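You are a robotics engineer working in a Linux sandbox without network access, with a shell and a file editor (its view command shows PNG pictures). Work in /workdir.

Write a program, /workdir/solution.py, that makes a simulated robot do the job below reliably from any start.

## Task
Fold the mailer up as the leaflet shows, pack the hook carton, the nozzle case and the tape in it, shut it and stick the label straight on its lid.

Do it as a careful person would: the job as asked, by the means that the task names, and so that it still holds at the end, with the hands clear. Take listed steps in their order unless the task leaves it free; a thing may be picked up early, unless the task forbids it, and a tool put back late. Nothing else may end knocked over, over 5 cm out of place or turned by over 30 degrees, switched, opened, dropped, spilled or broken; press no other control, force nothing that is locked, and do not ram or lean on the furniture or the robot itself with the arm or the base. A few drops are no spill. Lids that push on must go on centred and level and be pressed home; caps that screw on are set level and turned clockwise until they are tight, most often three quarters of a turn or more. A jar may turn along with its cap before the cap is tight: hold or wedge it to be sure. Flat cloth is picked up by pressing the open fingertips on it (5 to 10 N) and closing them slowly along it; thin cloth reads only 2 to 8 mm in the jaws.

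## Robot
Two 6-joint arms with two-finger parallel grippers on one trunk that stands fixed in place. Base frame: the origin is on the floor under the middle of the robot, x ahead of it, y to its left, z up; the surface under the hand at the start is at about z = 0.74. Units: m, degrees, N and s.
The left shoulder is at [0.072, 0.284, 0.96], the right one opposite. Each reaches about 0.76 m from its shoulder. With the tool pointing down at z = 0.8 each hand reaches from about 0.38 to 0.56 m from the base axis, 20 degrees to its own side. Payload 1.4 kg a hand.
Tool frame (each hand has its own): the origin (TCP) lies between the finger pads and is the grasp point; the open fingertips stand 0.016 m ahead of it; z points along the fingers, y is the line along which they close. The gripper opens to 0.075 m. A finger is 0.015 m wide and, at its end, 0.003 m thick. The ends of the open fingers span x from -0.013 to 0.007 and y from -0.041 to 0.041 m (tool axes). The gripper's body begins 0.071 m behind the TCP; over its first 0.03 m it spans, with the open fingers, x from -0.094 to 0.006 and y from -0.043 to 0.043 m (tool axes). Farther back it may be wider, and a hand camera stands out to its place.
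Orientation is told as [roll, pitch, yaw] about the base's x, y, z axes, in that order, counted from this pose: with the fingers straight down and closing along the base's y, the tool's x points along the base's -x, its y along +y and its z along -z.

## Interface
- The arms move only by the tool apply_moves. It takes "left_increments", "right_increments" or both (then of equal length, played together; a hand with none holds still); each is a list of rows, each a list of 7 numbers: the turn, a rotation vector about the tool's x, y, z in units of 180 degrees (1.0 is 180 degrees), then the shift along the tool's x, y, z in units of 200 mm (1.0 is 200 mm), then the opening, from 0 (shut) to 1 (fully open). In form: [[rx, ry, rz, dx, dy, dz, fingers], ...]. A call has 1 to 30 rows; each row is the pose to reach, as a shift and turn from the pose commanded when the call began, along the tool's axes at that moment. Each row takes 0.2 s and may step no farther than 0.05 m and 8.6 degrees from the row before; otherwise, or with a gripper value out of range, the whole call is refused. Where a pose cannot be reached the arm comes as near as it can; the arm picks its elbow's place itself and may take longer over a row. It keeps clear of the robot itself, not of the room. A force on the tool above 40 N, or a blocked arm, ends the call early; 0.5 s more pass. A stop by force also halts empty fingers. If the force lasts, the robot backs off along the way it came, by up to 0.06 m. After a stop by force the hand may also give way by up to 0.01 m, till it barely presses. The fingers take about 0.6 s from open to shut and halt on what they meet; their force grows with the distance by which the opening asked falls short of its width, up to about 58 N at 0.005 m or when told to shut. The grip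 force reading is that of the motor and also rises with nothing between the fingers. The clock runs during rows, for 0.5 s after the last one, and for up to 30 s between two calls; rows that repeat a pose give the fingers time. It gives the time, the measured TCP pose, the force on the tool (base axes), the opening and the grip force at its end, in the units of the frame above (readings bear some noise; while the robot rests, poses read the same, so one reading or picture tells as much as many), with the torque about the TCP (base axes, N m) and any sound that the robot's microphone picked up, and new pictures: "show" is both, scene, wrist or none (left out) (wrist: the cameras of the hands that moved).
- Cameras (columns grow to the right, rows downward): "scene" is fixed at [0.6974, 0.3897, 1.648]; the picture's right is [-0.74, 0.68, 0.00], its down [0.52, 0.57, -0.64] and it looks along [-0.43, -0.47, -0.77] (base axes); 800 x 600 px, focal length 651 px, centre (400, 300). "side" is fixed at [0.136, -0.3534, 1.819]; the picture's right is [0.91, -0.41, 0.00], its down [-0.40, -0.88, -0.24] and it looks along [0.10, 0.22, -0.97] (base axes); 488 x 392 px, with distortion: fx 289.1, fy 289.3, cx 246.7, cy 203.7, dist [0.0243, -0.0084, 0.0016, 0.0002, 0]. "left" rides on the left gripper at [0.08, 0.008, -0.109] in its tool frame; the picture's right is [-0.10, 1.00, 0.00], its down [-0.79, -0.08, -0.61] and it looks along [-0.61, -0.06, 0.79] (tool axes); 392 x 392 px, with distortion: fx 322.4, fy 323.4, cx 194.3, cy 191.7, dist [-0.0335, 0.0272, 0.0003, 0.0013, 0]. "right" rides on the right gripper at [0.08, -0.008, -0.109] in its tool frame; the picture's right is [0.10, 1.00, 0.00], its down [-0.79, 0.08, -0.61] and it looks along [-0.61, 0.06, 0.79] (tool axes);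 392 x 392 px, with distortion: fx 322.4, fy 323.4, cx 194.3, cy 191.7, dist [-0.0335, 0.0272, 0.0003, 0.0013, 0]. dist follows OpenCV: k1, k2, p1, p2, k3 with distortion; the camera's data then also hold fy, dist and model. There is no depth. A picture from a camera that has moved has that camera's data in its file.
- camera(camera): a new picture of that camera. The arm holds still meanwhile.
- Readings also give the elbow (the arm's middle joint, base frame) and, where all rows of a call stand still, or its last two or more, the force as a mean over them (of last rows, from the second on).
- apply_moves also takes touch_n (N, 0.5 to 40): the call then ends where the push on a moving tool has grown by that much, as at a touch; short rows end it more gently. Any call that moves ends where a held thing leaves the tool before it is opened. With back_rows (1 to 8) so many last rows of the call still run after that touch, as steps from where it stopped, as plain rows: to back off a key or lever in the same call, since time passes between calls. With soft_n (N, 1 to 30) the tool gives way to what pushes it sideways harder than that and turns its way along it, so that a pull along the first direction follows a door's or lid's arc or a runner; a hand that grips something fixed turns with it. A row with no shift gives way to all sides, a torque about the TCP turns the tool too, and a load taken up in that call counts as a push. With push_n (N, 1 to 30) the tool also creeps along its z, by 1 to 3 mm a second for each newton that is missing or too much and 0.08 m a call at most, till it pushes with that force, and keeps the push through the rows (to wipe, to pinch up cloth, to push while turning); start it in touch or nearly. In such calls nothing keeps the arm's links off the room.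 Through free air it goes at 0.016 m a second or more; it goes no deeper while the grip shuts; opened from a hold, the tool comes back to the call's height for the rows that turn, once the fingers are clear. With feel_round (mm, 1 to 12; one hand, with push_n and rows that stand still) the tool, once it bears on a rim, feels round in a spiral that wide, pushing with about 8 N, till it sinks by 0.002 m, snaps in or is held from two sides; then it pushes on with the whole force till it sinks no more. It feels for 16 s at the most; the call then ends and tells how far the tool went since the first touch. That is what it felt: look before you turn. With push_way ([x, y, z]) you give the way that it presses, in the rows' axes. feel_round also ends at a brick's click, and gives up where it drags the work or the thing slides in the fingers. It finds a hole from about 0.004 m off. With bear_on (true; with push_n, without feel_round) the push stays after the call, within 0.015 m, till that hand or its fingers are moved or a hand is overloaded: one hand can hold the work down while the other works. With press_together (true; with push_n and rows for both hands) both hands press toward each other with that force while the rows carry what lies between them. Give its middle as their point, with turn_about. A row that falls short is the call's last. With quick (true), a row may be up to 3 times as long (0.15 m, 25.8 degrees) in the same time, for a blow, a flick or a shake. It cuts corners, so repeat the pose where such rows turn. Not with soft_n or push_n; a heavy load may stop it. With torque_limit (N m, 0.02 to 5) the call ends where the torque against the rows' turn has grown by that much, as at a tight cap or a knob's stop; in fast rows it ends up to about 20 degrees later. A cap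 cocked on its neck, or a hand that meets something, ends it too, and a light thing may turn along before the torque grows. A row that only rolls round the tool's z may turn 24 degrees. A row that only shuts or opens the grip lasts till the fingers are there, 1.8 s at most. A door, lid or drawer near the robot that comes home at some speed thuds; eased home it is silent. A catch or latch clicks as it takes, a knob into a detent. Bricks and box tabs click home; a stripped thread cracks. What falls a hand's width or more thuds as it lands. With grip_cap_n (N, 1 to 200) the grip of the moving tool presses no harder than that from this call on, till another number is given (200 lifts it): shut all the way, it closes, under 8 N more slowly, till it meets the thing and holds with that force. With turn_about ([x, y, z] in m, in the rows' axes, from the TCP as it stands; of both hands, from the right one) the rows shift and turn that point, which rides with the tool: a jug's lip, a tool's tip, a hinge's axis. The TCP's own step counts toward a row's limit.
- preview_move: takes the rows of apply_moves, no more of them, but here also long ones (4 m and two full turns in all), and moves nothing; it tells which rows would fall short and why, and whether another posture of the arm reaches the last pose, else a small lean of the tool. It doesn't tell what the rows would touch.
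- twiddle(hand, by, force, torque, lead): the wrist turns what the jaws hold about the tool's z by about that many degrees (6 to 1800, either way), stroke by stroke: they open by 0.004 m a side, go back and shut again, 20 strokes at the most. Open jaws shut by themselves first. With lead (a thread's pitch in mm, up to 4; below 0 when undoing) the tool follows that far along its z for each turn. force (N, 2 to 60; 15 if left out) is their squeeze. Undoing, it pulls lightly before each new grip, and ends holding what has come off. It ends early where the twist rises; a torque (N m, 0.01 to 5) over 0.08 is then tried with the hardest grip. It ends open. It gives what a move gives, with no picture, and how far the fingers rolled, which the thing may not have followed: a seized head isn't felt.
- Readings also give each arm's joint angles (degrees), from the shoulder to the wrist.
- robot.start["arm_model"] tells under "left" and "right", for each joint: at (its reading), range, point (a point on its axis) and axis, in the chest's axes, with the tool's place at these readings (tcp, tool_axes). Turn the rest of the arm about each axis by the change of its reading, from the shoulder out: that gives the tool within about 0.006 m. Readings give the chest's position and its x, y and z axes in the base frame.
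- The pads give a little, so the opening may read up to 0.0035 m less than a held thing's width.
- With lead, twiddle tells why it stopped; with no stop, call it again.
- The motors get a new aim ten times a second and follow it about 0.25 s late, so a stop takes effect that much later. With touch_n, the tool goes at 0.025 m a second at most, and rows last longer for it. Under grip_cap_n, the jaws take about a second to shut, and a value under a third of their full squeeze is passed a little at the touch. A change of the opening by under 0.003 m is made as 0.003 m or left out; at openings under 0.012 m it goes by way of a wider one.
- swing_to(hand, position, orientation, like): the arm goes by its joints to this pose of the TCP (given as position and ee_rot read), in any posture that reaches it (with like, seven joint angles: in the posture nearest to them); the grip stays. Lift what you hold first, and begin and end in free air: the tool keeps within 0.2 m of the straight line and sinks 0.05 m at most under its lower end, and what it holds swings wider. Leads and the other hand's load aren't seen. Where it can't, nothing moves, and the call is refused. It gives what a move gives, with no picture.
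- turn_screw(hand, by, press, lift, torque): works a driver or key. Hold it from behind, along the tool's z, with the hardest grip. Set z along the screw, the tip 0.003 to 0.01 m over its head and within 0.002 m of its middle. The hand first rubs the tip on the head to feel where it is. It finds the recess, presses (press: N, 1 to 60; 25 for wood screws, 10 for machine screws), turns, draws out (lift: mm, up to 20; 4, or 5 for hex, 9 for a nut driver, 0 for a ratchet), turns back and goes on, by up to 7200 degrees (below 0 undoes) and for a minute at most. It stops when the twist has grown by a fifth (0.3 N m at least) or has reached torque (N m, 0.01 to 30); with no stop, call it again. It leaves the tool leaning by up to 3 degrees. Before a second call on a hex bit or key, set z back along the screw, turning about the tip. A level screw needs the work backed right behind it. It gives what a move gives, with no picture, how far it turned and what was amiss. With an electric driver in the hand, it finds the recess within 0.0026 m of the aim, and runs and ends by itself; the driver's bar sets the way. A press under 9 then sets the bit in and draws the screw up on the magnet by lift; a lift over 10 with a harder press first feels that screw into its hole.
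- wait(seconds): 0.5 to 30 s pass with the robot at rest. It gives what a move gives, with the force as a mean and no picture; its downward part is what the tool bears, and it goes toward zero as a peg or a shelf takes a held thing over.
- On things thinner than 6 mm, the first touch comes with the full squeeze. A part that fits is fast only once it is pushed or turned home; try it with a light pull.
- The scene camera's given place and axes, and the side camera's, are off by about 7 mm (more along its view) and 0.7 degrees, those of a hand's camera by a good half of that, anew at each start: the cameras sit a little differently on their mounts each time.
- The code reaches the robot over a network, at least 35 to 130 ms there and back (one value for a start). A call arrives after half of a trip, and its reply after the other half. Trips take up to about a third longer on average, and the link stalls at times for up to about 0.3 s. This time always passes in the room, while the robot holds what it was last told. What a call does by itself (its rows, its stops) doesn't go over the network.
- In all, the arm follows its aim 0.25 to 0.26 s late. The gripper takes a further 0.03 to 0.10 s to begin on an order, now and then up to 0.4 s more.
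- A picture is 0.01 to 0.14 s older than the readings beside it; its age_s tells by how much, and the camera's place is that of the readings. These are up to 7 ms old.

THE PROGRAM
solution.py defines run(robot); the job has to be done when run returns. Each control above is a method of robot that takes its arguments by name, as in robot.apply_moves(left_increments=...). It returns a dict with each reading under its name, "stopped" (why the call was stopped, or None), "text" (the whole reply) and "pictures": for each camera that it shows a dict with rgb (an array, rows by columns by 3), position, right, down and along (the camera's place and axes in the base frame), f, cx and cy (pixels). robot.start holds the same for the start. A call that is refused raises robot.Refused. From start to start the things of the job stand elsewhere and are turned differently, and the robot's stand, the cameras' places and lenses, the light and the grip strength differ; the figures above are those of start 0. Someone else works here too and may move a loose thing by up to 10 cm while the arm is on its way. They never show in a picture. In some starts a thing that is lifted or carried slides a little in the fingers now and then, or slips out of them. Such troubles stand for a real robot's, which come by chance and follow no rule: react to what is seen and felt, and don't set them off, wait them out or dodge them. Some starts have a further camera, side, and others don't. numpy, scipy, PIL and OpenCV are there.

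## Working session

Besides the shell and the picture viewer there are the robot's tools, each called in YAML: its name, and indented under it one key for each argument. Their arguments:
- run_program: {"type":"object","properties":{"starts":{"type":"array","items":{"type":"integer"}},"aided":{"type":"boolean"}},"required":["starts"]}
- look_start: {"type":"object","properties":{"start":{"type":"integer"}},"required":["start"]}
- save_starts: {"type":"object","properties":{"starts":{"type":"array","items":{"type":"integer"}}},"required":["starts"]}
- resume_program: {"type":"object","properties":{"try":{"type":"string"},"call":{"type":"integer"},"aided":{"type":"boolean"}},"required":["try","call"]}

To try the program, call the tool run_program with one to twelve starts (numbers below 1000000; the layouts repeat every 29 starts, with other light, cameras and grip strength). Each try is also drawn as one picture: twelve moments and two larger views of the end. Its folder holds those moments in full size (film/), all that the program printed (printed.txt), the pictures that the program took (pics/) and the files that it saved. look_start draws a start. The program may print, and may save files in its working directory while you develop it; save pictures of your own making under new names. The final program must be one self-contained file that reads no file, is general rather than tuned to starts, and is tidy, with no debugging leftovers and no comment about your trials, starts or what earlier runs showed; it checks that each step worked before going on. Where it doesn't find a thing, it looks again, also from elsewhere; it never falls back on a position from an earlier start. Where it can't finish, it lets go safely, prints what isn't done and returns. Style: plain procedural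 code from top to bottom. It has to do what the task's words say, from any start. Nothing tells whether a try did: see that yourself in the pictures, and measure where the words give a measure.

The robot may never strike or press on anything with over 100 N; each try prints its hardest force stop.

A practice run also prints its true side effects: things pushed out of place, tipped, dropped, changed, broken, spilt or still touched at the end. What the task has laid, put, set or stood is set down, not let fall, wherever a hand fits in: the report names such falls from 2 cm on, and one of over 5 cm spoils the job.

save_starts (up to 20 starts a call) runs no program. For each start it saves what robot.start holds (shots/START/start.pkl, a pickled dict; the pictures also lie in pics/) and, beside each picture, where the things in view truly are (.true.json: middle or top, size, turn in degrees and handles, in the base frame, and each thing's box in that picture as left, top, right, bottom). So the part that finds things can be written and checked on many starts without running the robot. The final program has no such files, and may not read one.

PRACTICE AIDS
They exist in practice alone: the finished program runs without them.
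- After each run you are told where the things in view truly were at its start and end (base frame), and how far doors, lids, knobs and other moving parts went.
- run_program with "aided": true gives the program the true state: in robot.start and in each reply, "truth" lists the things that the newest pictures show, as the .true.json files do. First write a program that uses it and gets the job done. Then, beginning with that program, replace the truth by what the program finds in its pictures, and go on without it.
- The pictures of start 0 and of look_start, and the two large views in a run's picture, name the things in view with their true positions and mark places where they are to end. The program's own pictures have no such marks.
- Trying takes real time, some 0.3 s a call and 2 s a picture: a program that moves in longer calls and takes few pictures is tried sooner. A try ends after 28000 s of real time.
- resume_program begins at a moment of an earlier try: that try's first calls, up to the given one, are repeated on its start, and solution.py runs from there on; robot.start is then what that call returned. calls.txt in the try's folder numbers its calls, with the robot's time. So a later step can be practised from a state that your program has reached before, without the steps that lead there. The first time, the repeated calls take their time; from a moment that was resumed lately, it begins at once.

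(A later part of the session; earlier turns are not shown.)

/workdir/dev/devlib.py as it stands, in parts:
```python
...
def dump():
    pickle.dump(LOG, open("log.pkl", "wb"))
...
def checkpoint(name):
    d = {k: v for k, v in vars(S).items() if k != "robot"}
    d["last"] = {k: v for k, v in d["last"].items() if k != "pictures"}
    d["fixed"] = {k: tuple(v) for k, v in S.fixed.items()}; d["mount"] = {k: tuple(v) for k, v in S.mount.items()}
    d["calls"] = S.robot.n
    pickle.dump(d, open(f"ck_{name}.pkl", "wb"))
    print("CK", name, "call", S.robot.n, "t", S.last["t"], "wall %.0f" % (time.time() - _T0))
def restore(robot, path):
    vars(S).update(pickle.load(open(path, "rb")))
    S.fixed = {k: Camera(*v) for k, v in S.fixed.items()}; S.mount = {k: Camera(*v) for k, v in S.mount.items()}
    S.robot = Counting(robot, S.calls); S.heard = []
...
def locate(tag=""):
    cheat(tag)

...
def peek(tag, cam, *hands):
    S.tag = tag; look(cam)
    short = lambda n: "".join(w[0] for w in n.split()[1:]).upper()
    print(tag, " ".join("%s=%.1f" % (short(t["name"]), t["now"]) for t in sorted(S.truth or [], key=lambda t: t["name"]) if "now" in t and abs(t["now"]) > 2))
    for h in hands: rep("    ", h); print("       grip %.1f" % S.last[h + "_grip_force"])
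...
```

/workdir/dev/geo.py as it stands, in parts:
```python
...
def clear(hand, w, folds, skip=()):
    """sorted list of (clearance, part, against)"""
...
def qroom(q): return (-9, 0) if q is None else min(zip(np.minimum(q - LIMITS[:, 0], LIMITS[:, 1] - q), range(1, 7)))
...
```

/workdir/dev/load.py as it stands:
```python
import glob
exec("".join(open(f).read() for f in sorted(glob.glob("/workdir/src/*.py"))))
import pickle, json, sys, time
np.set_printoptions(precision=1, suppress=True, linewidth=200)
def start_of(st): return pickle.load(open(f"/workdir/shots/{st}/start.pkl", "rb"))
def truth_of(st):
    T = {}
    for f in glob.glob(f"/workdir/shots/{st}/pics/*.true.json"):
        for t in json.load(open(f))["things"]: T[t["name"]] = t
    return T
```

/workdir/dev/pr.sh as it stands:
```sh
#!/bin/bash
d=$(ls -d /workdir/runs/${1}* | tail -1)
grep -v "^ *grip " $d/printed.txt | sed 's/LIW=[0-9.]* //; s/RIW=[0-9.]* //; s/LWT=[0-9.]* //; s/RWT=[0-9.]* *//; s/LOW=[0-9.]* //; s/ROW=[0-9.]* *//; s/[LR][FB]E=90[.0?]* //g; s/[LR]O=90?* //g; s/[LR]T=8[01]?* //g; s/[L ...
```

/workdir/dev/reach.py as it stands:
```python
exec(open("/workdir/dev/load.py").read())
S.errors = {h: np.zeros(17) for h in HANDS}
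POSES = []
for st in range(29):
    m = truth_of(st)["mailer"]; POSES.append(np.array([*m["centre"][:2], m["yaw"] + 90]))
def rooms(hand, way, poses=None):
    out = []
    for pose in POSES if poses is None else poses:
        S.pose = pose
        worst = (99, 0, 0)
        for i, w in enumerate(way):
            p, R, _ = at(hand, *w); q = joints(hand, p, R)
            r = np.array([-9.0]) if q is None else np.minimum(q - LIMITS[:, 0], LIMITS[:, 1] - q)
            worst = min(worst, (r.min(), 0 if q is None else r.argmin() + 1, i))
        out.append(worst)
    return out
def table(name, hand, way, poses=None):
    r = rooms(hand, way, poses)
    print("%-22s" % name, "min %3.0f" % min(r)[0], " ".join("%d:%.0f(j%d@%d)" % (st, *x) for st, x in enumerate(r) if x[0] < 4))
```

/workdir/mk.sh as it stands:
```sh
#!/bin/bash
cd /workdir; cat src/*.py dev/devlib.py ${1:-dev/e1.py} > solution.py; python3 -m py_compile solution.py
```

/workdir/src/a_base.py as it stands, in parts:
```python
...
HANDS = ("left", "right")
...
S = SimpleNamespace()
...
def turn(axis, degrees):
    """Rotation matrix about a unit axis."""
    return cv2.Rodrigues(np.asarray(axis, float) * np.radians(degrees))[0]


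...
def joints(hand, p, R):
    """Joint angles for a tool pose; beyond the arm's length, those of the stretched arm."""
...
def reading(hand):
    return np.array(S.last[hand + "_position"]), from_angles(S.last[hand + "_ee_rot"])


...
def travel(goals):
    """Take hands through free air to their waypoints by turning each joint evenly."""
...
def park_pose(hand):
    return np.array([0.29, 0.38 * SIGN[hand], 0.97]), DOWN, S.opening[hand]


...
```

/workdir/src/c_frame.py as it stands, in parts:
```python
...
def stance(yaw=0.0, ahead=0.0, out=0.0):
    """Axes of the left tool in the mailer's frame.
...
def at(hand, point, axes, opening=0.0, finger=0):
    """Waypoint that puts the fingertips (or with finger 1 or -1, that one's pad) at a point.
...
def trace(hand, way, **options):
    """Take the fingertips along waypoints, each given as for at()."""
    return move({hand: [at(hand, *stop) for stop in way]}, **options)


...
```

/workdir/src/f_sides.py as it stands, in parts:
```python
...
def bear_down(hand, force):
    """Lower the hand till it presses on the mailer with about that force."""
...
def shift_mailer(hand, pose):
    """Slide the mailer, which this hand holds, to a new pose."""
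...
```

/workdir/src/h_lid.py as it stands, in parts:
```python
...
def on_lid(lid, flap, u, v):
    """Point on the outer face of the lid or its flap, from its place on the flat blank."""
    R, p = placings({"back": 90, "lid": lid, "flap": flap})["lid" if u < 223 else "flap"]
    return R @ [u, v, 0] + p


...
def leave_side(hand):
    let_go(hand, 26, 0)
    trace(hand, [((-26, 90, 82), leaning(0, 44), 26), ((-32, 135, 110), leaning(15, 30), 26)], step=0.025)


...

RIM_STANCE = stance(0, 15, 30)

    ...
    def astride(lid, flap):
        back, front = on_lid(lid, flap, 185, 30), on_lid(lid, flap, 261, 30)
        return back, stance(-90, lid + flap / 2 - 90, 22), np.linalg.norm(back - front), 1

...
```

```bash
cd /workdir && dev/pr.sh 096 | head -60; python3 dev/show.py 096
```

```text
 t513 moved [0. 0.] 0 tilt 0 RT=82 back=90 lid=-10? flap=78? RW=84 front=90 LW=84
shifted t518 moved [0.3 1.9] 1 tilt 0 RT=82 back=90 lid=-10 flap=78? RW=84 front=90 LW=84
rim t529 moved [ 1. -0.] 0 tilt 0 LT=82 RT=82 back=90 lid=-10 flap=78 RW=84 front=90 LW=84
CK m call 426 t 529.0 wall 33
lid 10 BW=90.8 FW=89.5 LLW=83.7 L=3.4 RFE=89.5 RLW=83.6 TF=78.1
 l tip [-8.1 85.9 69.7] lag [-2.1 -4.1 6.7] rot [-1.1 0.8 -0.4] F [-2. 3.7 9.3] op 0.0 
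 r tip [ 10. -28.2 145. ] lag [5.8 1.8 0.5] rot [ 0.6 -1.5 0.2] F [4.7 1.2 2. ] op 75.0 
lid 22 BW=91.1 FW=89.5 LLW=84.7 L=14.6 RFE=89.5 RLW=83.6 TF=78.1
 l tip [-8.1 85.9 69.7] lag [-2.1 -4.1 6.7] rot [-1.1 0.8 -0.4] F [-1.9 4.2 8.9] op 0.0 
 r tip [ -5.1 -27.9 141.7] lag [6.8 2.1 1.4] rot [ 0.5 -1.7 0.2] F [4.6 1.5 1. ] op 75.0 
lid 34 BW=91.2 FW=89.5 LLW=84.0 L=10.4 RLW=83.5 TF=78.1
 l tip [-5.9 85.6 68.2] lag [ 0.1 -4.4 5.1] rot [-0.9 0.4 -0.1] F [-0.2 0.6 2.2] op 0.0 
 r tip [-21.5 -28.5 134.1] lag [5.2 1.5 1.3] rot [ 0.3 -1.3 0.1] F [5. 1.3 0.3] op 75.0 
46 BW=91.2 FW=89.5 LLW=83.8 L=9.2 RFE=89.5 RLW=83.5 TF=78.1
 l tip [-5.1 86. 67.8] lag [ 0.9 -4. 4.8] rot [-0.8 0.3 0.1] F [-0.9 -0.5 4.6] op 0.0 
 r tip [-26.3 -28.7 110.3] lag [4.4 1.3 1.6] rot [ 0.7 -1. -0.1] F [2.4 0.8 2.5] op 75.0 
astride BW=91.1 FW=89.5 LLW=98.3 L=7.9 RFE=89.5 RLW=83.4 TF=83.6
 l tip [-6.5 88.3 66. ] lag [-0.6 -1.7 2.9] rot [-0.2 0.5 0.1] F [0.7 0.7 2.9] op 0.0 
 r tip [-11.4 -29. 111.4] lag [2.9 1. 4.5] rot [ 0.6 -0.9 -0.6] F [1.9 0.9 3.2] op 54.6 
63 BW=91.0 FW=89.5 LLW=100.0 L=17.0 RFE=89.5 RLW=83.4 TF=96.0
 l tip [-5.8 90.3 65.1] lag [0.2 0.3 2. ] rot [0.4 0.3 0.1] F [-0.3 1.4 1.7] op 0.0 
 r tip [ -6.1 -26.1 104.5] lag [16.8 3.9 18. ] rot [ 1. -5.1 -1.3] F [-3. -1.4 12.2] op 54.0 
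67 BW=91.2 LLW=95.8 L=2.8 RFE=89.5 RLW=83.4 TF=81.5
 l tip [-9.8 89.2 64.9] lag [-3.8 -0.8 1.8] rot [-0.1 1.2 -0.2] F [-0.9 1. 3.7] op 0.0 
 r tip [-37.5 -27. 104. ] lag [16.5 3. 2.8] rot [ 0.6 -3.7 -1. ] F [ 4.8 1.1 -0.7] op 58.5 
90 BW=88.5 LLW=102.2 L=16.6 RFE=89.5 RLW=83.4 TF=90.3
 l tip [-5. 87.3 66.1] lag [ 1. -2.7 3.1] rot [-0.4 0. -0.1] F [0.1 1. 1.1] op 0.0 
 r tip [-35.5 -29.5 87.4] lag [28. 0.5 19.9] rot [-0.5 -7.6 -1. ] F [-2.5 -5.8 30.2] op 59.4 
pressed BW=88.1 LLW=103.3 L=17.9 RFE=89.5 RLW=83.4 TF=90.3
 l tip [-5. 87.3 66.1] lag [ 1. -2.7 3.1] rot [-0.4 0. -0.1] F [0.1 1. 1.1] op 0.0 
 r tip [-35.5 -29.5 87.4] lag [28. 0.5 19.9] rot [-0.5 -7.6 -1. ] F [-2.5 -5.8 30.2] op 59.4 
shut t548 moved [-59.1 -1.6] -6 tilt 6 LT=83 RT=82 back=90 flap=85 RW=83 front=90? LW=101
CK n call 448 t 548.1 wall 77
[(0, '', 'scene'), (1, '', 'side'), (2, 'shifted', 'scene'), (3, 'shifted', 'side'), (4, 'rim', 'scene'), (5, 'rim', 'side'), (6, 'lid 10', 'scene'), (7, 'lid 22', 'scene'), (8, 'lid 34', 'scene'), (9, '46', 'scene'), (10, 'astride', 'scene'), (11, '63', 'scene'), (12, '67', 'scene'), (13, '90', 'scene'), (14, 'pressed', 'scene'), (15, 'shut', 'scene'), (16, 'shut', 'side')]
```

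```bash
cd /workdir && python3 - <<'EOF'
s = open("src/h_lid.py").read()
a = s.index("RIM_STANCE =")
s = s[:a] + '''def astride(lid, flap, ahead, v=0, along=42, slack=0):
    """Stop with one fingertip on the flap, so far from its crease, and the other one on the lid."""
    axes = stance(-90, ahead, 20)
    front, ridge = on_lid(lid, flap, 223 + along, v), on_lid(lid, 0, 222.9, v)
    down = on_lid(lid, 0, 221.9, v) - ridge
    back = ridge + down * ((front - ridge) @ axes[:, 2]) / (down @ axes[:, 2])
    return front, axes, (back - front) @ -axes[:, 1] + slack, 1


def shut_lid(hand):
    """Straddle the ridge between lid and flap, which also holds the mailer down, and lead the flap in."""
    lid = S.folds["back"] + S.folds["lid"] - 90
    point, *rest = astride(lid, S.folds["flap"], -8, slack=10)
    travel({hand: at(hand, point + [0, 110, 25], stance(-90, 0, 35), *rest[1:])})
    trace(hand, [(point + [0, 0, 12], *rest)], step=0.02)
    for state in ((lid + 8, 90, -8, 0, 42, 7), (lid + 12, 102, -8, 0, 42, 4), (8, 112, -8), (20, 112, -4), (35, 112, 4), (47, 119, 14), (55, 119, 18), (62, 119, 20)):
        trace(hand, [astride(*state)], step=0.008)
        peek("%d %d" % state[:2], "scene", hand)
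    checkpoint("m")
    axes = stance(-90, 0, 20)
    trace(hand, [(on_lid(lid, 0, u, 0), axes, 58, -1) for lid, u in ((64, 190), (67, 205))], step=0.008)
    peek("67", "scene", hand)
    trace(hand, [(on_lid(lid, 0, 207, 0), axes, 58, -1) for lid in (78, 90)], step=0.008)
    peek("90", "scene", hand)
    bear_down(hand, 12)
    peek("pressed", "scene", hand)
    trace(hand, [(on_lid(45, 0, 207, 0), axes, 58, -1)], step=0.015)
'''
open("src/h_lid.py", "w").write(s)
EOF
cat > dev/t11.py <<'EOF'
exec(open("/workdir/dev/geo.py").read())
print(stance(-90, 0, 20)[:, 1])
for x in (0.38, 0.40, 0.42):
  for y in (-0.05, 0, 0.05):
    S.pose = np.array([x, y, 0]); p, *rest = astride(-10, 78, -8, slack=10)
    W = [(p + [0, 110, 25], stance(-90, 0, 35), *rest[1:]), (p + [0, 0, 12], *rest), astride(8, 112, -8), astride(35, 112, 4), astride(62, 119, 20)]
    print(x, y, *["%4.0f(%d)" % qroom(joints("right", *at("right", *w)[:2])) for w in W])
print([(w[0], round(w[2])) for w in W])
EOF
python3 dev/t11.py
```

```text
[ 1.  0. -0.]
0.38 -0.05   21(4)    5(4)   22(4)   48(4)   51(3)
0.38 0   25(4)   -4(4)   19(4)   46(4)   61(3)
0.38 0.05   28(4)  -11(3)   13(4)   42(4)   69(4)
0.4 -0.05   19(4)   -2(4)   18(4)   46(4)   55(3)
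0.4 0   23(4)  -11(3)   15(4)   44(4)   65(3)
0.4 0.05   25(4)  -11(3)   -2(3)   40(4)   68(4)
0.42 -0.05   16(4)  -12(4)   14(4)   43(4)   59(3)
0.42 0   20(4)  -11(3)    8(4)   41(4)   69(3)
0.42 0.05   22(4)  -11(3)  -11(3)   37(4)   66(4)
[(array([ 33.8, 110. , 211. ]), -32), (array([ 33.8,   0. , 198. ]), -32), (array([  2.3,   0. , 149.8]), -43), (array([-30.1,   0. , 117.2]), -48), (array([-39.,   0.,  73.]), -52)]
```

```bash
cd /workdir && python3 - <<'EOF'
s = open("src/h_lid.py").read()
s = s.replace("return front, axes, (back - front) @ -axes[:, 1] + slack, 1", "return front, axes, (back - front) @ axes[:, 1] + slack, -1")
s = s.replace("    axes = stance(-90, ahead, 20)\n", "    axes = stance(-90, ahead, np.interp(lid + flap, [70, 150], [35, 15]))\n")
s = s.replace("axes, 58, -1)", "axes, 58, 1)").replace("    axes = stance(-90, 0, 20)\n", "    axes = stance(-90, 0, 15)\n")
s = s.replace('S.folds["flap"], -8, slack=10)', 'S.folds["flap"], 0, slack=10)').replace("(lid + 8, 90, -8, 0, 42, 7), (lid + 12, 102, -8, 0, 42, 4)", "(lid + 8, 90, -3, 0, 42, 7), (lid + 12, 102, -6, 0, 42, 4)")
s = s.replace("stance(-90, 0, 35), *rest[1:])", "stance(-90, 0, 42), *rest[1:])").replace("[0, 110, 25]", "[0, 110, 15]")
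open("src/h_lid.py", "w").write(s)
EOF
sed -i 's/78, -8, slack/78, 0, slack/; s/(-90, 0, 35)/(-90, 0, 42)/; s/110, 25/110, 15/' dev/t11.py; python3 dev/t11.py
cat > dev/e3.py <<'EOF'
def run(robot):
    restore(robot, "/workdir/runs/094_start28/ck_l.pkl")
    S.command["left"] = reading("left")
    locate()
    travel({"left": park_pose("left")})
    shift_mailer("right", (0.39, -0.02, 0)); 
    leave_side("right")
    locate("free"); checkpoint("l")
    shut_lid("right")
    locate("shut"); checkpoint("n")
    dump()
EOF
./mk.sh dev/e3.py
```

```text
[ 1.  0. -0.]
0.38 -0.05   24(4)   30(4)   24(4)   44(4)   55(3)
0.38 0   30(4)   31(4)   22(4)   41(4)   66(3)
0.38 0.05   35(4)   29(4)   17(4)   37(4)   62(4)
0.4 -0.05   21(4)   27(4)   21(4)   42(4)   59(3)
0.4 0   27(4)   27(4)   18(4)   39(4)   66(4)
0.4 0.05   32(4)   23(3)   10(3)   34(4)   61(4)
0.42 -0.05   18(4)   23(4)   17(4)   39(4)   63(3)
0.42 0   24(4)   22(4)   12(4)   36(4)   65(4)
0.42 0.05   28(4)    7(3)  -11(3)   31(4)   60(4)
[(array([ 33.8, 110. , 201. ]), 53), (array([ 33.8,   0. , 198. ]), 53), (array([  2.3,   0. , 149.8]), 43), (array([-30.1,   0. , 117.2]), 48), (array([-39.,   0.,  73.]), 52)]
```

resume_program:
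  try: "094_start28"
  call: 407
  aided: true

```text
start 28: the program ran to its end; ended at 548 s after 39 calls; force stops 0; side effects: order box lid is still touched; order box flap is still touched; picture: runs/097_start28/film.png
truly, at the start (base frame, m): mailer middle [0.33, 0.002, 0.741], turned -86.0 degrees; hook carton middle [0.574, -0.285, 0.752], turned -83.0 degrees; mailer inside top [0.334, 0.002, 0.743], turned -86.0 degrees; nozzle case middle [0.494, -0.289, 0.752], turned -93.0 degrees; tape middle [0.414, -0.293, 0.752], turned 93.0 degrees; label middle [0.349, 0.374, 0.815], turned -88.0 degrees; mailer left outer wall middle [0.321, 0.127, 0.741], turned to -0.0 degrees (shut 90.0, open 0.0); mailer left wall top middle [0.319, 0.163, 0.741], turned to 0.0 degrees (shut 90.0, open 0.0); mailer left back ear middle [0.407, 0.121, 0.741], turned to 0.0 degrees (shut 90.0, open 0.0); mailer left front ear middle [0.237, 0.109, 0.741], turned to -0.0 degrees (shut 90.0, open 0.0); mailer left inner wall middle [0.316, 0.198, 0.741], turned to 0.0 degrees (shut 90.0, open 0.0); mailer back wall middle [0.416, 0.007, 0.741], turned to -0.0 degrees (shut 90.0, open 0.0); mailer front wall middle [0.244, -0.004, 0.741], turned to 0.0 degrees (shut 90.0, open 0.0); mailer left lid wing middle [0.494, 0.119, 0.741], turned to 0.0 degrees (shut 90.0, open 0.0); mailer lid middle [0.501, 0.013, 0.741], turned to -0.0 degrees (shut 90.0, open 0.0); mailer right outer wall middle [0.338, -0.124, 0.741], turned to -0.0 degrees (shut 90.0, open 0.0)
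truly, at the end (base frame, m): mailer middle [0.337, -0.028, 0.747], turned -90.0 degrees; hook carton middle [0.341, 0.026, 0.754], turned -6.0 degrees; mailer inside top [0.341, -0.028, 0.748], turned -90.0 degrees; nozzle case middle [0.338, -0.02, 0.756], turned -5.0 degrees; tape middle [0.341, -0.082, 0.759], turned 92.0 degrees; label middle [0.349, 0.374, 0.815], turned -88.0 degrees; mailer tuck flap middle [0.349, -0.022, 0.895], turned to 116.6 degrees (shut 90.0, open 0.0); mailer lid middle [0.382, -0.023, 0.862], turned to 12.7 degrees (shut 90.0, open 0.0); mailer right lid wing middle [0.359, -0.108, 0.861], turned to 83.7 degrees (shut 90.0, open 0.0); mailer left lid wing middle [0.359, 0.061, 0.853], turned to 83.8 degrees (shut 90.0, open 0.0); mailer back wall middle [0.392, -0.027, 0.778], turned to 90.4 degrees (shut 90.0, open 0.0); mailer right wall top middle [0.339, -0.115, 0.816], turned to 81.6 degrees (shut 90.0, open 0.0); mailer left wall top middle [0.339, 0.065, 0.809], turned to 79.9 degrees (shut 90.0, open 0.0); mailer front wall middle [0.284, -0.027, 0.781], turned to 89.5 degrees (shut 90.0, open 0.0); mailer right inner wall middle [0.338, -0.113, 0.785], turned to 97.7 degrees (shut 90.0, open 0.0); mailer left outer wall middle [0.338, 0.067, 0.776], turned to 89.7 degrees (shut 90.0, open 0.0)
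truly, parts that move: mailer left outer wall turns from 90 (shut) to 0 (open) degrees: -0 at the start, -0 to 89.7 on the way, 89.7 at the end; mailer left wall top turns from 90 (shut) to 0 (open) degrees: 0 at the start, 0 to 79.9 on the way, 79.9 at the end; mailer left back ear turns from 90 (shut) to 0 (open) degrees: 0 at the start, 0 to 0 on the way, 0 at the end; mailer left front ear turns from 90 (shut) to 0 (open) degrees: -0 at the start, -0 to -0 on the way, -0 at the end; mailer left inner wall turns from 90 (shut) to 0 (open) degrees: 0 at the start, 0 to 0 on the way, 0 at the end; mailer back wall turns from 90 (shut) to 0 (open) degrees: -0 at the start, -0 to 91.2 on the way, 90.4 at the end; mailer front wall turns from 90 (shut) to 0 (open) degrees: 0 at the start, 0 to 89.5 on the way, 89.5 at the end; mailer left lid wing turns from 90 (shut) to 0 (open) degrees: 0 at the start, 0 to 88.2 on the way, 83.8 at the end

     r tip [ 41.2   0.4 174.2] lag [0.1 0.4 2.1] rot [ 0.9 -0.4  0.2] F [4.3 1.4 1.8] op 49.8 
       grip 0.1
1 102 BW=90.4 FW=89.5 LLW=83.7 LWT=79.9 RIW=97.7 RLW=83.6 ROW=89.6 RWT=81.6 TF=105.0
     r tip [ 32.9   0.7 162.1] lag [-0.1  0.7  2.7] rot [ 1.  -0.2  0. ] F [-3.5 -2.3  0.3] op 46.8 
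       grip 0.0
8 112 BW=90.8 FW=89.5 LLW=83.7 LWT=79.9 L=5.6 RIW=97.7 RLW=83.6 ROW=89.6 RWT=81.6 TF=113.7
     r tip [ 24.3   1.8 150.5] lag [0.8 1.8 3.7] rot [ 0.9 -0.4  0. ] F [ 0.9 -0.3  3.1] op 42.9 
       grip 0.3
20 112 BW=91.2 FW=89.5 LLW=83.7 LWT=79.9 L=15.9 RIW=97.7 RLW=83.6 ROW=89.6 RWT=81.6 TF=118.5
     r tip [ 10.3   2.1 137.5] lag [1.9 2.1 1.9] rot [ 1.  -0.6  0.2] F [3.2 1.  2.7] op 44.1 
       grip 1.5
35 112 BW=91.2 FW=89.5 LLW=85.1 LWT=79.9 L=24.4 RIW=97.7 RLW=84.2 ROW=89.6 RWT=81.6 TF=123.9
     r tip [  0.4   2.2 123.9] lag [6.6 2.2 5. ] rot [ 1.  -1.3  0.2] F [3.4 1.9 3.1] op 46.2 
       grip 1.4
47 119 BW=91.2 FW=89.5 LLW=87.6 LWT=79.9 L=36.6 RFE=89.5 RIW=97.7 RLW=87.7 ROW=89.6 RWT=81.6 TF=129.4
     r tip [ -6.2   2.3 107.3] lag [5.3 2.3 4.8] rot [ 0.7 -1.5  0.3] F [1.5 1.9 3.4] op 46.2 
       grip 1.3
55 119 BW=91.2 FW=89.5 LLW=88.0 LWT=79.9 L=41.9 RFE=89.5 RIW=97.7 RLW=88.0 ROW=89.6 RWT=81.6 TF=132.0
     r tip [-7.2  2.9 98. ] lag [7.1 2.9 6.1] rot [ 0.6 -1.9  0.2] F [2.4 2.6 3.7] op 47.4 
       grip 1.6
62 119 BW=91.2 FW=89.5 LLW=88.0 LWT=79.9 L=41.8 RFE=89.5 RIW=97.7 RLW=88.0 ROW=89.6 RWT=81.6 TF=129.8
     r tip [-5.9  3.4 91. ] lag [8.5 3.4 9. ] rot [ 0.6 -2.5 -0.1] F [ 0.1 -1.   5.6] op 52.8 
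       grip 2.4
CK m call 437 t 541.6 wall 51
67 BW=91.2 FW=89.5 LLW=86.6 LWT=79.9 L=29.2 RFE=89.5 RIW=97.7 RLW=86.2 ROW=89.6 RWT=81.6 TF=125.4
     r tip [-41.7   4.6 104.4] lag [12.3  4.6  3.2] rot [ 0.7 -3.   0.1] F [3.8 0.5 3.2] op 58.2 
       grip 2.8
90 BW=91.2 FW=89.5 LLW=88.2 LOW=89.7 LWT=79.9 L=46.7 RIW=97.7 RLW=88.2 ROW=89.6 RWT=81.6 TF=137.7
     r tip [-41.1   6.1  79.2] lag [22.4  6.1 11.7] rot [ 0.8 -5.9  0.3] F [ 2.2 -2.5 13.1] op 58.2 
       grip 2.5
pressed BW=91.2 FW=89.5 LLW=88.2 LOW=89.7 LWT=79.9 L=46.7 RIW=97.7 RLW=88.2 ROW=89.6 RWT=81.6 TF=137.6
     r tip [-41.1   6.1  79.2] lag [22.4  6.1 11.7] rot [ 0.8 -5.9  0.3] F [ 2.2 -2.5 13.1] op 58.2 
       grip 2.5
STOP stopped in row 4 (right hand): the held thing left the tool; the comma
shut t548 moved [-56.   -6.6] 0 tilt 3 LFE=90? LO=90? LT=80 LI=99? RFE=90? RO=90 RT=82 RI=98 back=90 lid=13 flap=117 RBE=90? RW=84 front=90 LBE=90? LW=84
CK n call 446 t 547.7 wall 70
```

```bash
cd /workdir && dev/pr.sh 097 | head -60; python3 dev/show.py 097 "range(4,18)" 260 5
```

```text
 t513 moved [0. 0.] 0 tilt 0 RT=82 back=90 lid=-10? flap=78? RW=84 front=90 LW=84
free t525 moved [-4.7 -0.1] 0 tilt 0 RT=82 back=90 lid=-10 flap=78 RW=84 front=90 LW=84?
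CK l call 419 t 524.8 wall 22
-2 90 BW=90.1 FW=89.5 LLW=83.7 L=-3.9 RLW=83.6 TF=95.8
 r tip [ 41.2 0.4 174.2] lag [0.1 0.4 2.1] rot [ 0.9 -0.4 0.2] F [4.3 1.4 1.8] op 49.8 
1 102 BW=90.4 FW=89.5 LLW=83.7 RLW=83.6 TF=105.0
 r tip [ 32.9 0.7 162.1] lag [-0.1 0.7 2.7] rot [ 1. -0.2 0. ] F [-3.5 -2.3 0.3] op 46.8 
8 112 BW=90.8 FW=89.5 LLW=83.7 L=5.6 RLW=83.6 TF=113.7
 r tip [ 24.3 1.8 150.5] lag [0.8 1.8 3.7] rot [ 0.9 -0.4 0. ] F [ 0.9 -0.3 3.1] op 42.9 
20 112 BW=91.2 FW=89.5 LLW=83.7 L=15.9 RLW=83.6 TF=118.5
 r tip [ 10.3 2.1 137.5] lag [1.9 2.1 1.9] rot [ 1. -0.6 0.2] F [3.2 1. 2.7] op 44.1 
35 112 BW=91.2 FW=89.5 LLW=85.1 L=24.4 RLW=84.2 TF=123.9
 r tip [ 0.4 2.2 123.9] lag [6.6 2.2 5. ] rot [ 1. -1.3 0.2] F [3.4 1.9 3.1] op 46.2 
47 119 BW=91.2 FW=89.5 LLW=87.6 L=36.6 RFE=89.5 RLW=87.7 TF=129.4
 r tip [ -6.2 2.3 107.3] lag [5.3 2.3 4.8] rot [ 0.7 -1.5 0.3] F [1.5 1.9 3.4] op 46.2 
55 119 BW=91.2 FW=89.5 LLW=88.0 L=41.9 RFE=89.5 RLW=88.0 TF=132.0
 r tip [-7.2 2.9 98. ] lag [7.1 2.9 6.1] rot [ 0.6 -1.9 0.2] F [2.4 2.6 3.7] op 47.4 
62 119 BW=91.2 FW=89.5 LLW=88.0 L=41.8 RFE=89.5 RLW=88.0 TF=129.8
 r tip [-5.9 3.4 91. ] lag [8.5 3.4 9. ] rot [ 0.6 -2.5 -0.1] F [ 0.1 -1. 5.6] op 52.8 
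CK m call 437 t 541.6 wall 51
67 BW=91.2 FW=89.5 LLW=86.6 L=29.2 RFE=89.5 RLW=86.2 TF=125.4
 r tip [-41.7 4.6 104.4] lag [12.3 4.6 3.2] rot [ 0.7 -3. 0.1] F [3.8 0.5 3.2] op 58.2 
90 BW=91.2 FW=89.5 LLW=88.2 L=46.7 RLW=88.2 TF=137.7
 r tip [-41.1 6.1 79.2] lag [22.4 6.1 11.7] rot [ 0.8 -5.9 0.3] F [ 2.2 -2.5 13.1] op 58.2 
pressed BW=91.2 FW=89.5 LLW=88.2 L=46.7 RLW=88.2 TF=137.6
 r tip [-41.1 6.1 79.2] lag [22.4 6.1 11.7] rot [ 0.8 -5.9 0.3] F [ 2.2 -2.5 13.1] op 58.2 
STOP stopped in row 4 (right hand): the held thing left the tool; the comma
shut t548 moved [-56. -6.6] 0 tilt 3 RT=82 back=90 lid=13 flap=117 RW=84 front=90 LW=84
CK n call 446 t 547.7 wall 70Traceback (most recent call last):
  File "/workdir/dev/show.py", line 12, in <module>
    e = L[i]; im = e["rgb"][..., ::-1]
        ~^^^
IndexError: list index out of range
```

View /workdir/v/a.png

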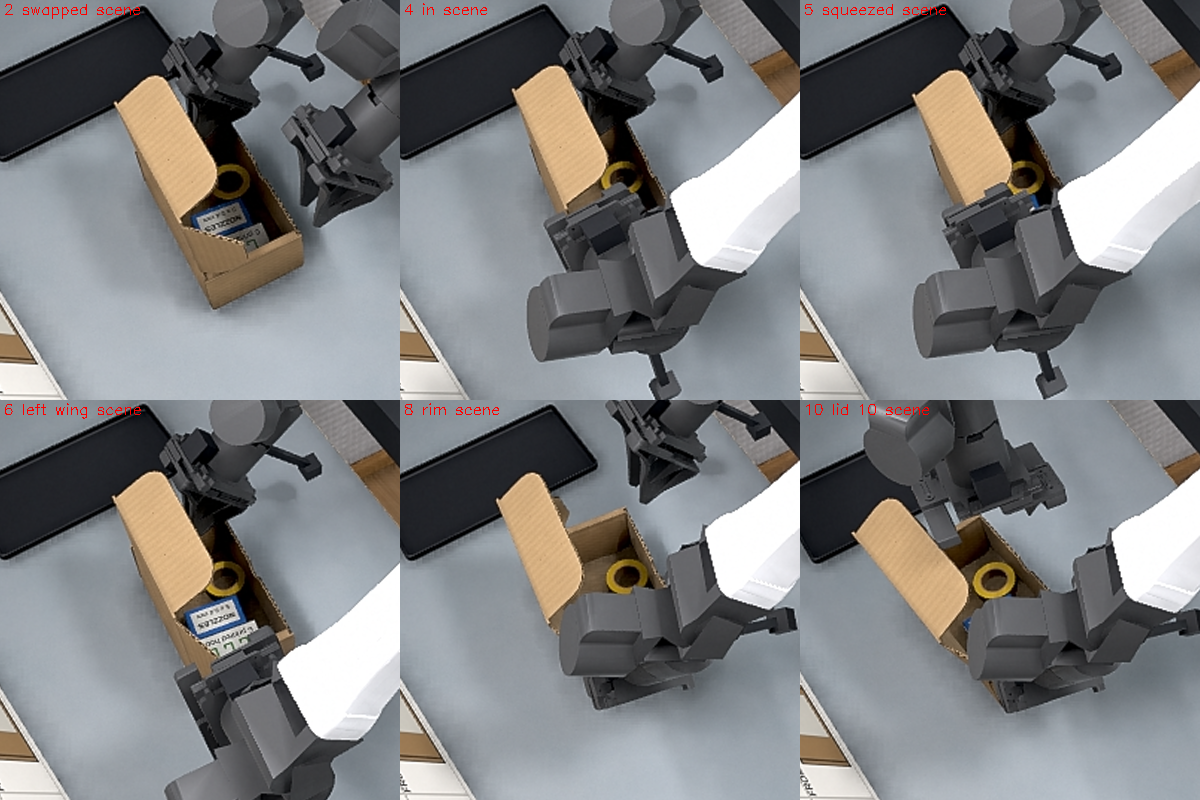

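```bash
cd /workdir && python3 dev/show.py 097 "range(4,14)" 260 5; python3 - <<'EOF'
import pickle, numpy as np
L = pickle.load(open("/workdir/runs/097_start28/log.pkl", "rb"))
for i, e in enumerate(L[2:]):
    T = {t["name"]: t for t in e["truth"] or []}
    print(e["tag"], [(T[n]["centre"], T[n]["yaw"], T[n]["tilt"]) for n in ("mailer inside",) if n in T] or (T["mailer"]["centre"], T["mailer"]["tilt"]))
EOF
```

```text
Traceback (most recent call last):
  File "<stdin>", line 5, in <module>
KeyError: 'centre'
```

View /workdir/v/a.png

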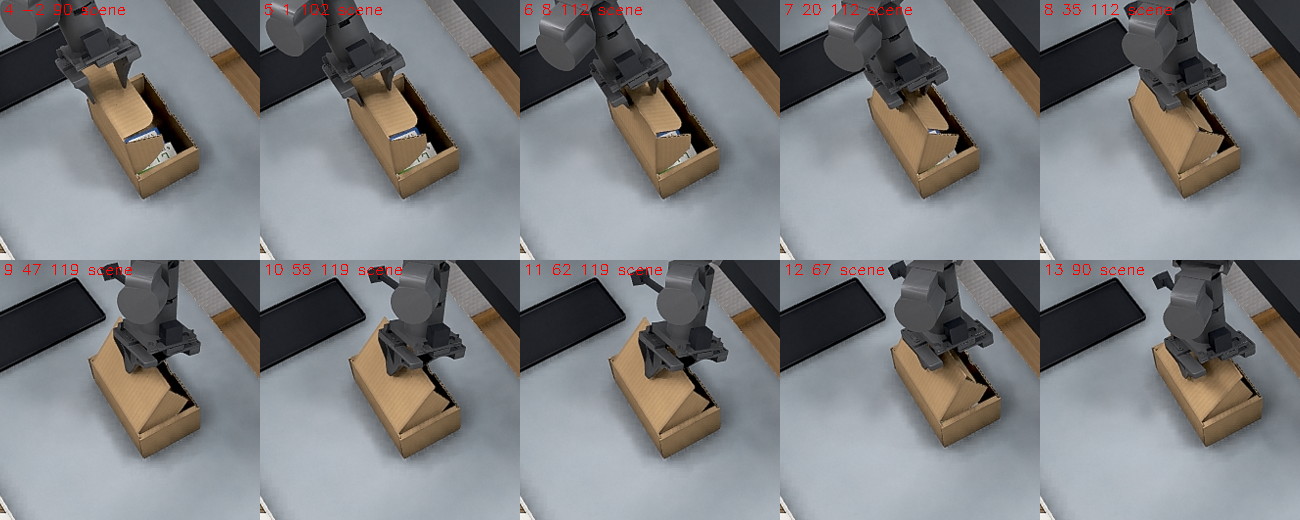

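```bash
cd /workdir && python3 - <<'EOF'
s = open("src/h_lid.py").read()
a = s.index("def shut_lid")
s = s[:a] + '''def on_ridge(lid, u, ahead, opening, down=0):
    """Stop with the far finger's tip on the lid."""
    return on_lid(lid, 0, u, 0) - [0, 0, down], stance(-90, ahead, 0) @ turn(Y, -18), opening, 1


def shut_lid(hand):
    """Fold the flap under and pinch it with the lid, swing both down, let the flap out and press the lid home."""
    lid = S.folds["back"] + S.folds["lid"] - 90
    point, *rest = astride(lid, S.folds["flap"], 0, slack=10)
    travel({hand: at(hand, point + [0, 110, 15], stance(-90, 0, 42), *rest[1:])})
    trace(hand, [(point + [0, 0, 12], *rest)], step=0.02)
    for state in ((lid + 8, 90, -3, 0, 42, 7), (lid + 12, 102, -6, 0, 42, 4), (8, 115, -6), (10, 140, 0, 0, 36)):
        trace(hand, [astride(*state)], step=0.008)
        peek("%d %d" % state[:2], "scene", hand)
    trace(hand, [on_ridge(10, 194, 6, 0)], rest=3)
    peek("pinched", "scene", hand)
    for lid in (25, 40, 55, 66):
        trace(hand, [on_ridge(lid, 194, lid - 4, 0, 4)], step=0.01, swing=4)
        peek("%d" % lid, "scene", hand)
    checkpoint("m")
    for state in ((67, 197, 48, 14, 4), (68, 200, 30, 30, 4), (70, 203, 12, 45, 4), (80, 205, 5, 45, 4), (90, 205, 5, 45, 2)):
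        trace(hand, [on_ridge(*state)], step=0.008, swing=5)
        peek("%d %d" % (state[0], state[2]), "scene", hand)
    bear_down(hand, 12)
    peek("pressed", "scene", hand)
    trace(hand, [on_ridge(90, 205, 5, 45, -70)], step=0.015)
'''
open("src/h_lid.py", "w").write(s)
EOF
cat > dev/t11.py <<'EOF'
exec(open("/workdir/dev/geo.py").read())
BOX = {"front": 90, "back": 90}
for h in HANDS: BOX.update({h + " outer": 90, h + " top": 81, h + " inner": 98, h + " front ear": 90, h + " back ear": 90, h + " wing": 88})
print(on_ridge(0, 194, 0, 0)[1].round(2), stance(-90, 0, 18).round(2))
for x in (0.39, 0.41, 0.43):
  for y in (-0.05, 0, 0.05):
    S.pose = np.array([x, y, 0])
    W = [on_ridge(10, 194, 6, 0), on_ridge(40, 194, 36, 0), on_ridge(66, 194, 62, 0), on_ridge(68, 200, 30, 30), on_ridge(90, 205, 5, 45)]
    print(x, y, *["%4.0f(%d)" % qroom(joints("right", *at("right", *w)[:2])) for w in W], ["%.0f %s/%s" % c for c in clear("right", W[2], {**BOX, "lid": 66, "flap": 172}, ("lid", "flap"))[0][:4]])
EOF
python3 dev/t11.py
```

```text
[[-0.   1.   0. ]
 [ 0.9  0.  -0.3]
 [-0.3  0.  -0.9]] [[-0.   1.   0. ]
 [ 0.9  0.  -0.3]
 [-0.3 -0.  -0.9]]
0.39 -0.05   38(4)   48(3)   26(3)   43(3)   60(3) ['-13 arm/body', '-10 cyl/body', '38 finger/front', '52 house/lid']
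0.39 0   35(4)   58(3)   37(3)   54(3)   59(4) ['-10 arm/body', '-10 cyl/body', '38 finger/front', '52 house/lid']
0.39 0.05   29(4)   70(3)   48(5)   65(3)   55(4) ['-10 cyl/body', '-8 arm/body', '38 finger/front', '52 house/lid']
0.41 -0.05   35(4)   52(3)   29(3)   47(3)   60(4) ['-4 arm/body', '10 cyl/body', '38 finger/front', '52 house/lid']
0.41 0   31(4)   61(3)   39(3)   57(3)   57(4) ['1 arm/body', '10 cyl/body', '38 finger/front', '52 house/lid']
0.41 0.05   23(3)   71(6)   51(5)   68(3)   53(4) ['6 arm/body', '10 cyl/body', '38 finger/front', '52 house/lid']
0.43 -0.05   32(4)   55(3)   31(3)   50(3)   58(4) ['10 arm/body', '30 cyl/body', '38 finger/front', '52 house/lid']
0.43 0   28(4)   65(3)   42(3)   60(3)   55(4) ['16 arm/body', '30 cyl/body', '38 finger/front', '52 house/lid']
0.43 0.05    9(3)   69(6)   53(5)   72(3)   51(4) ['20 arm/body', '30 cyl/body', '38 finger/front', '52 house/lid']
```

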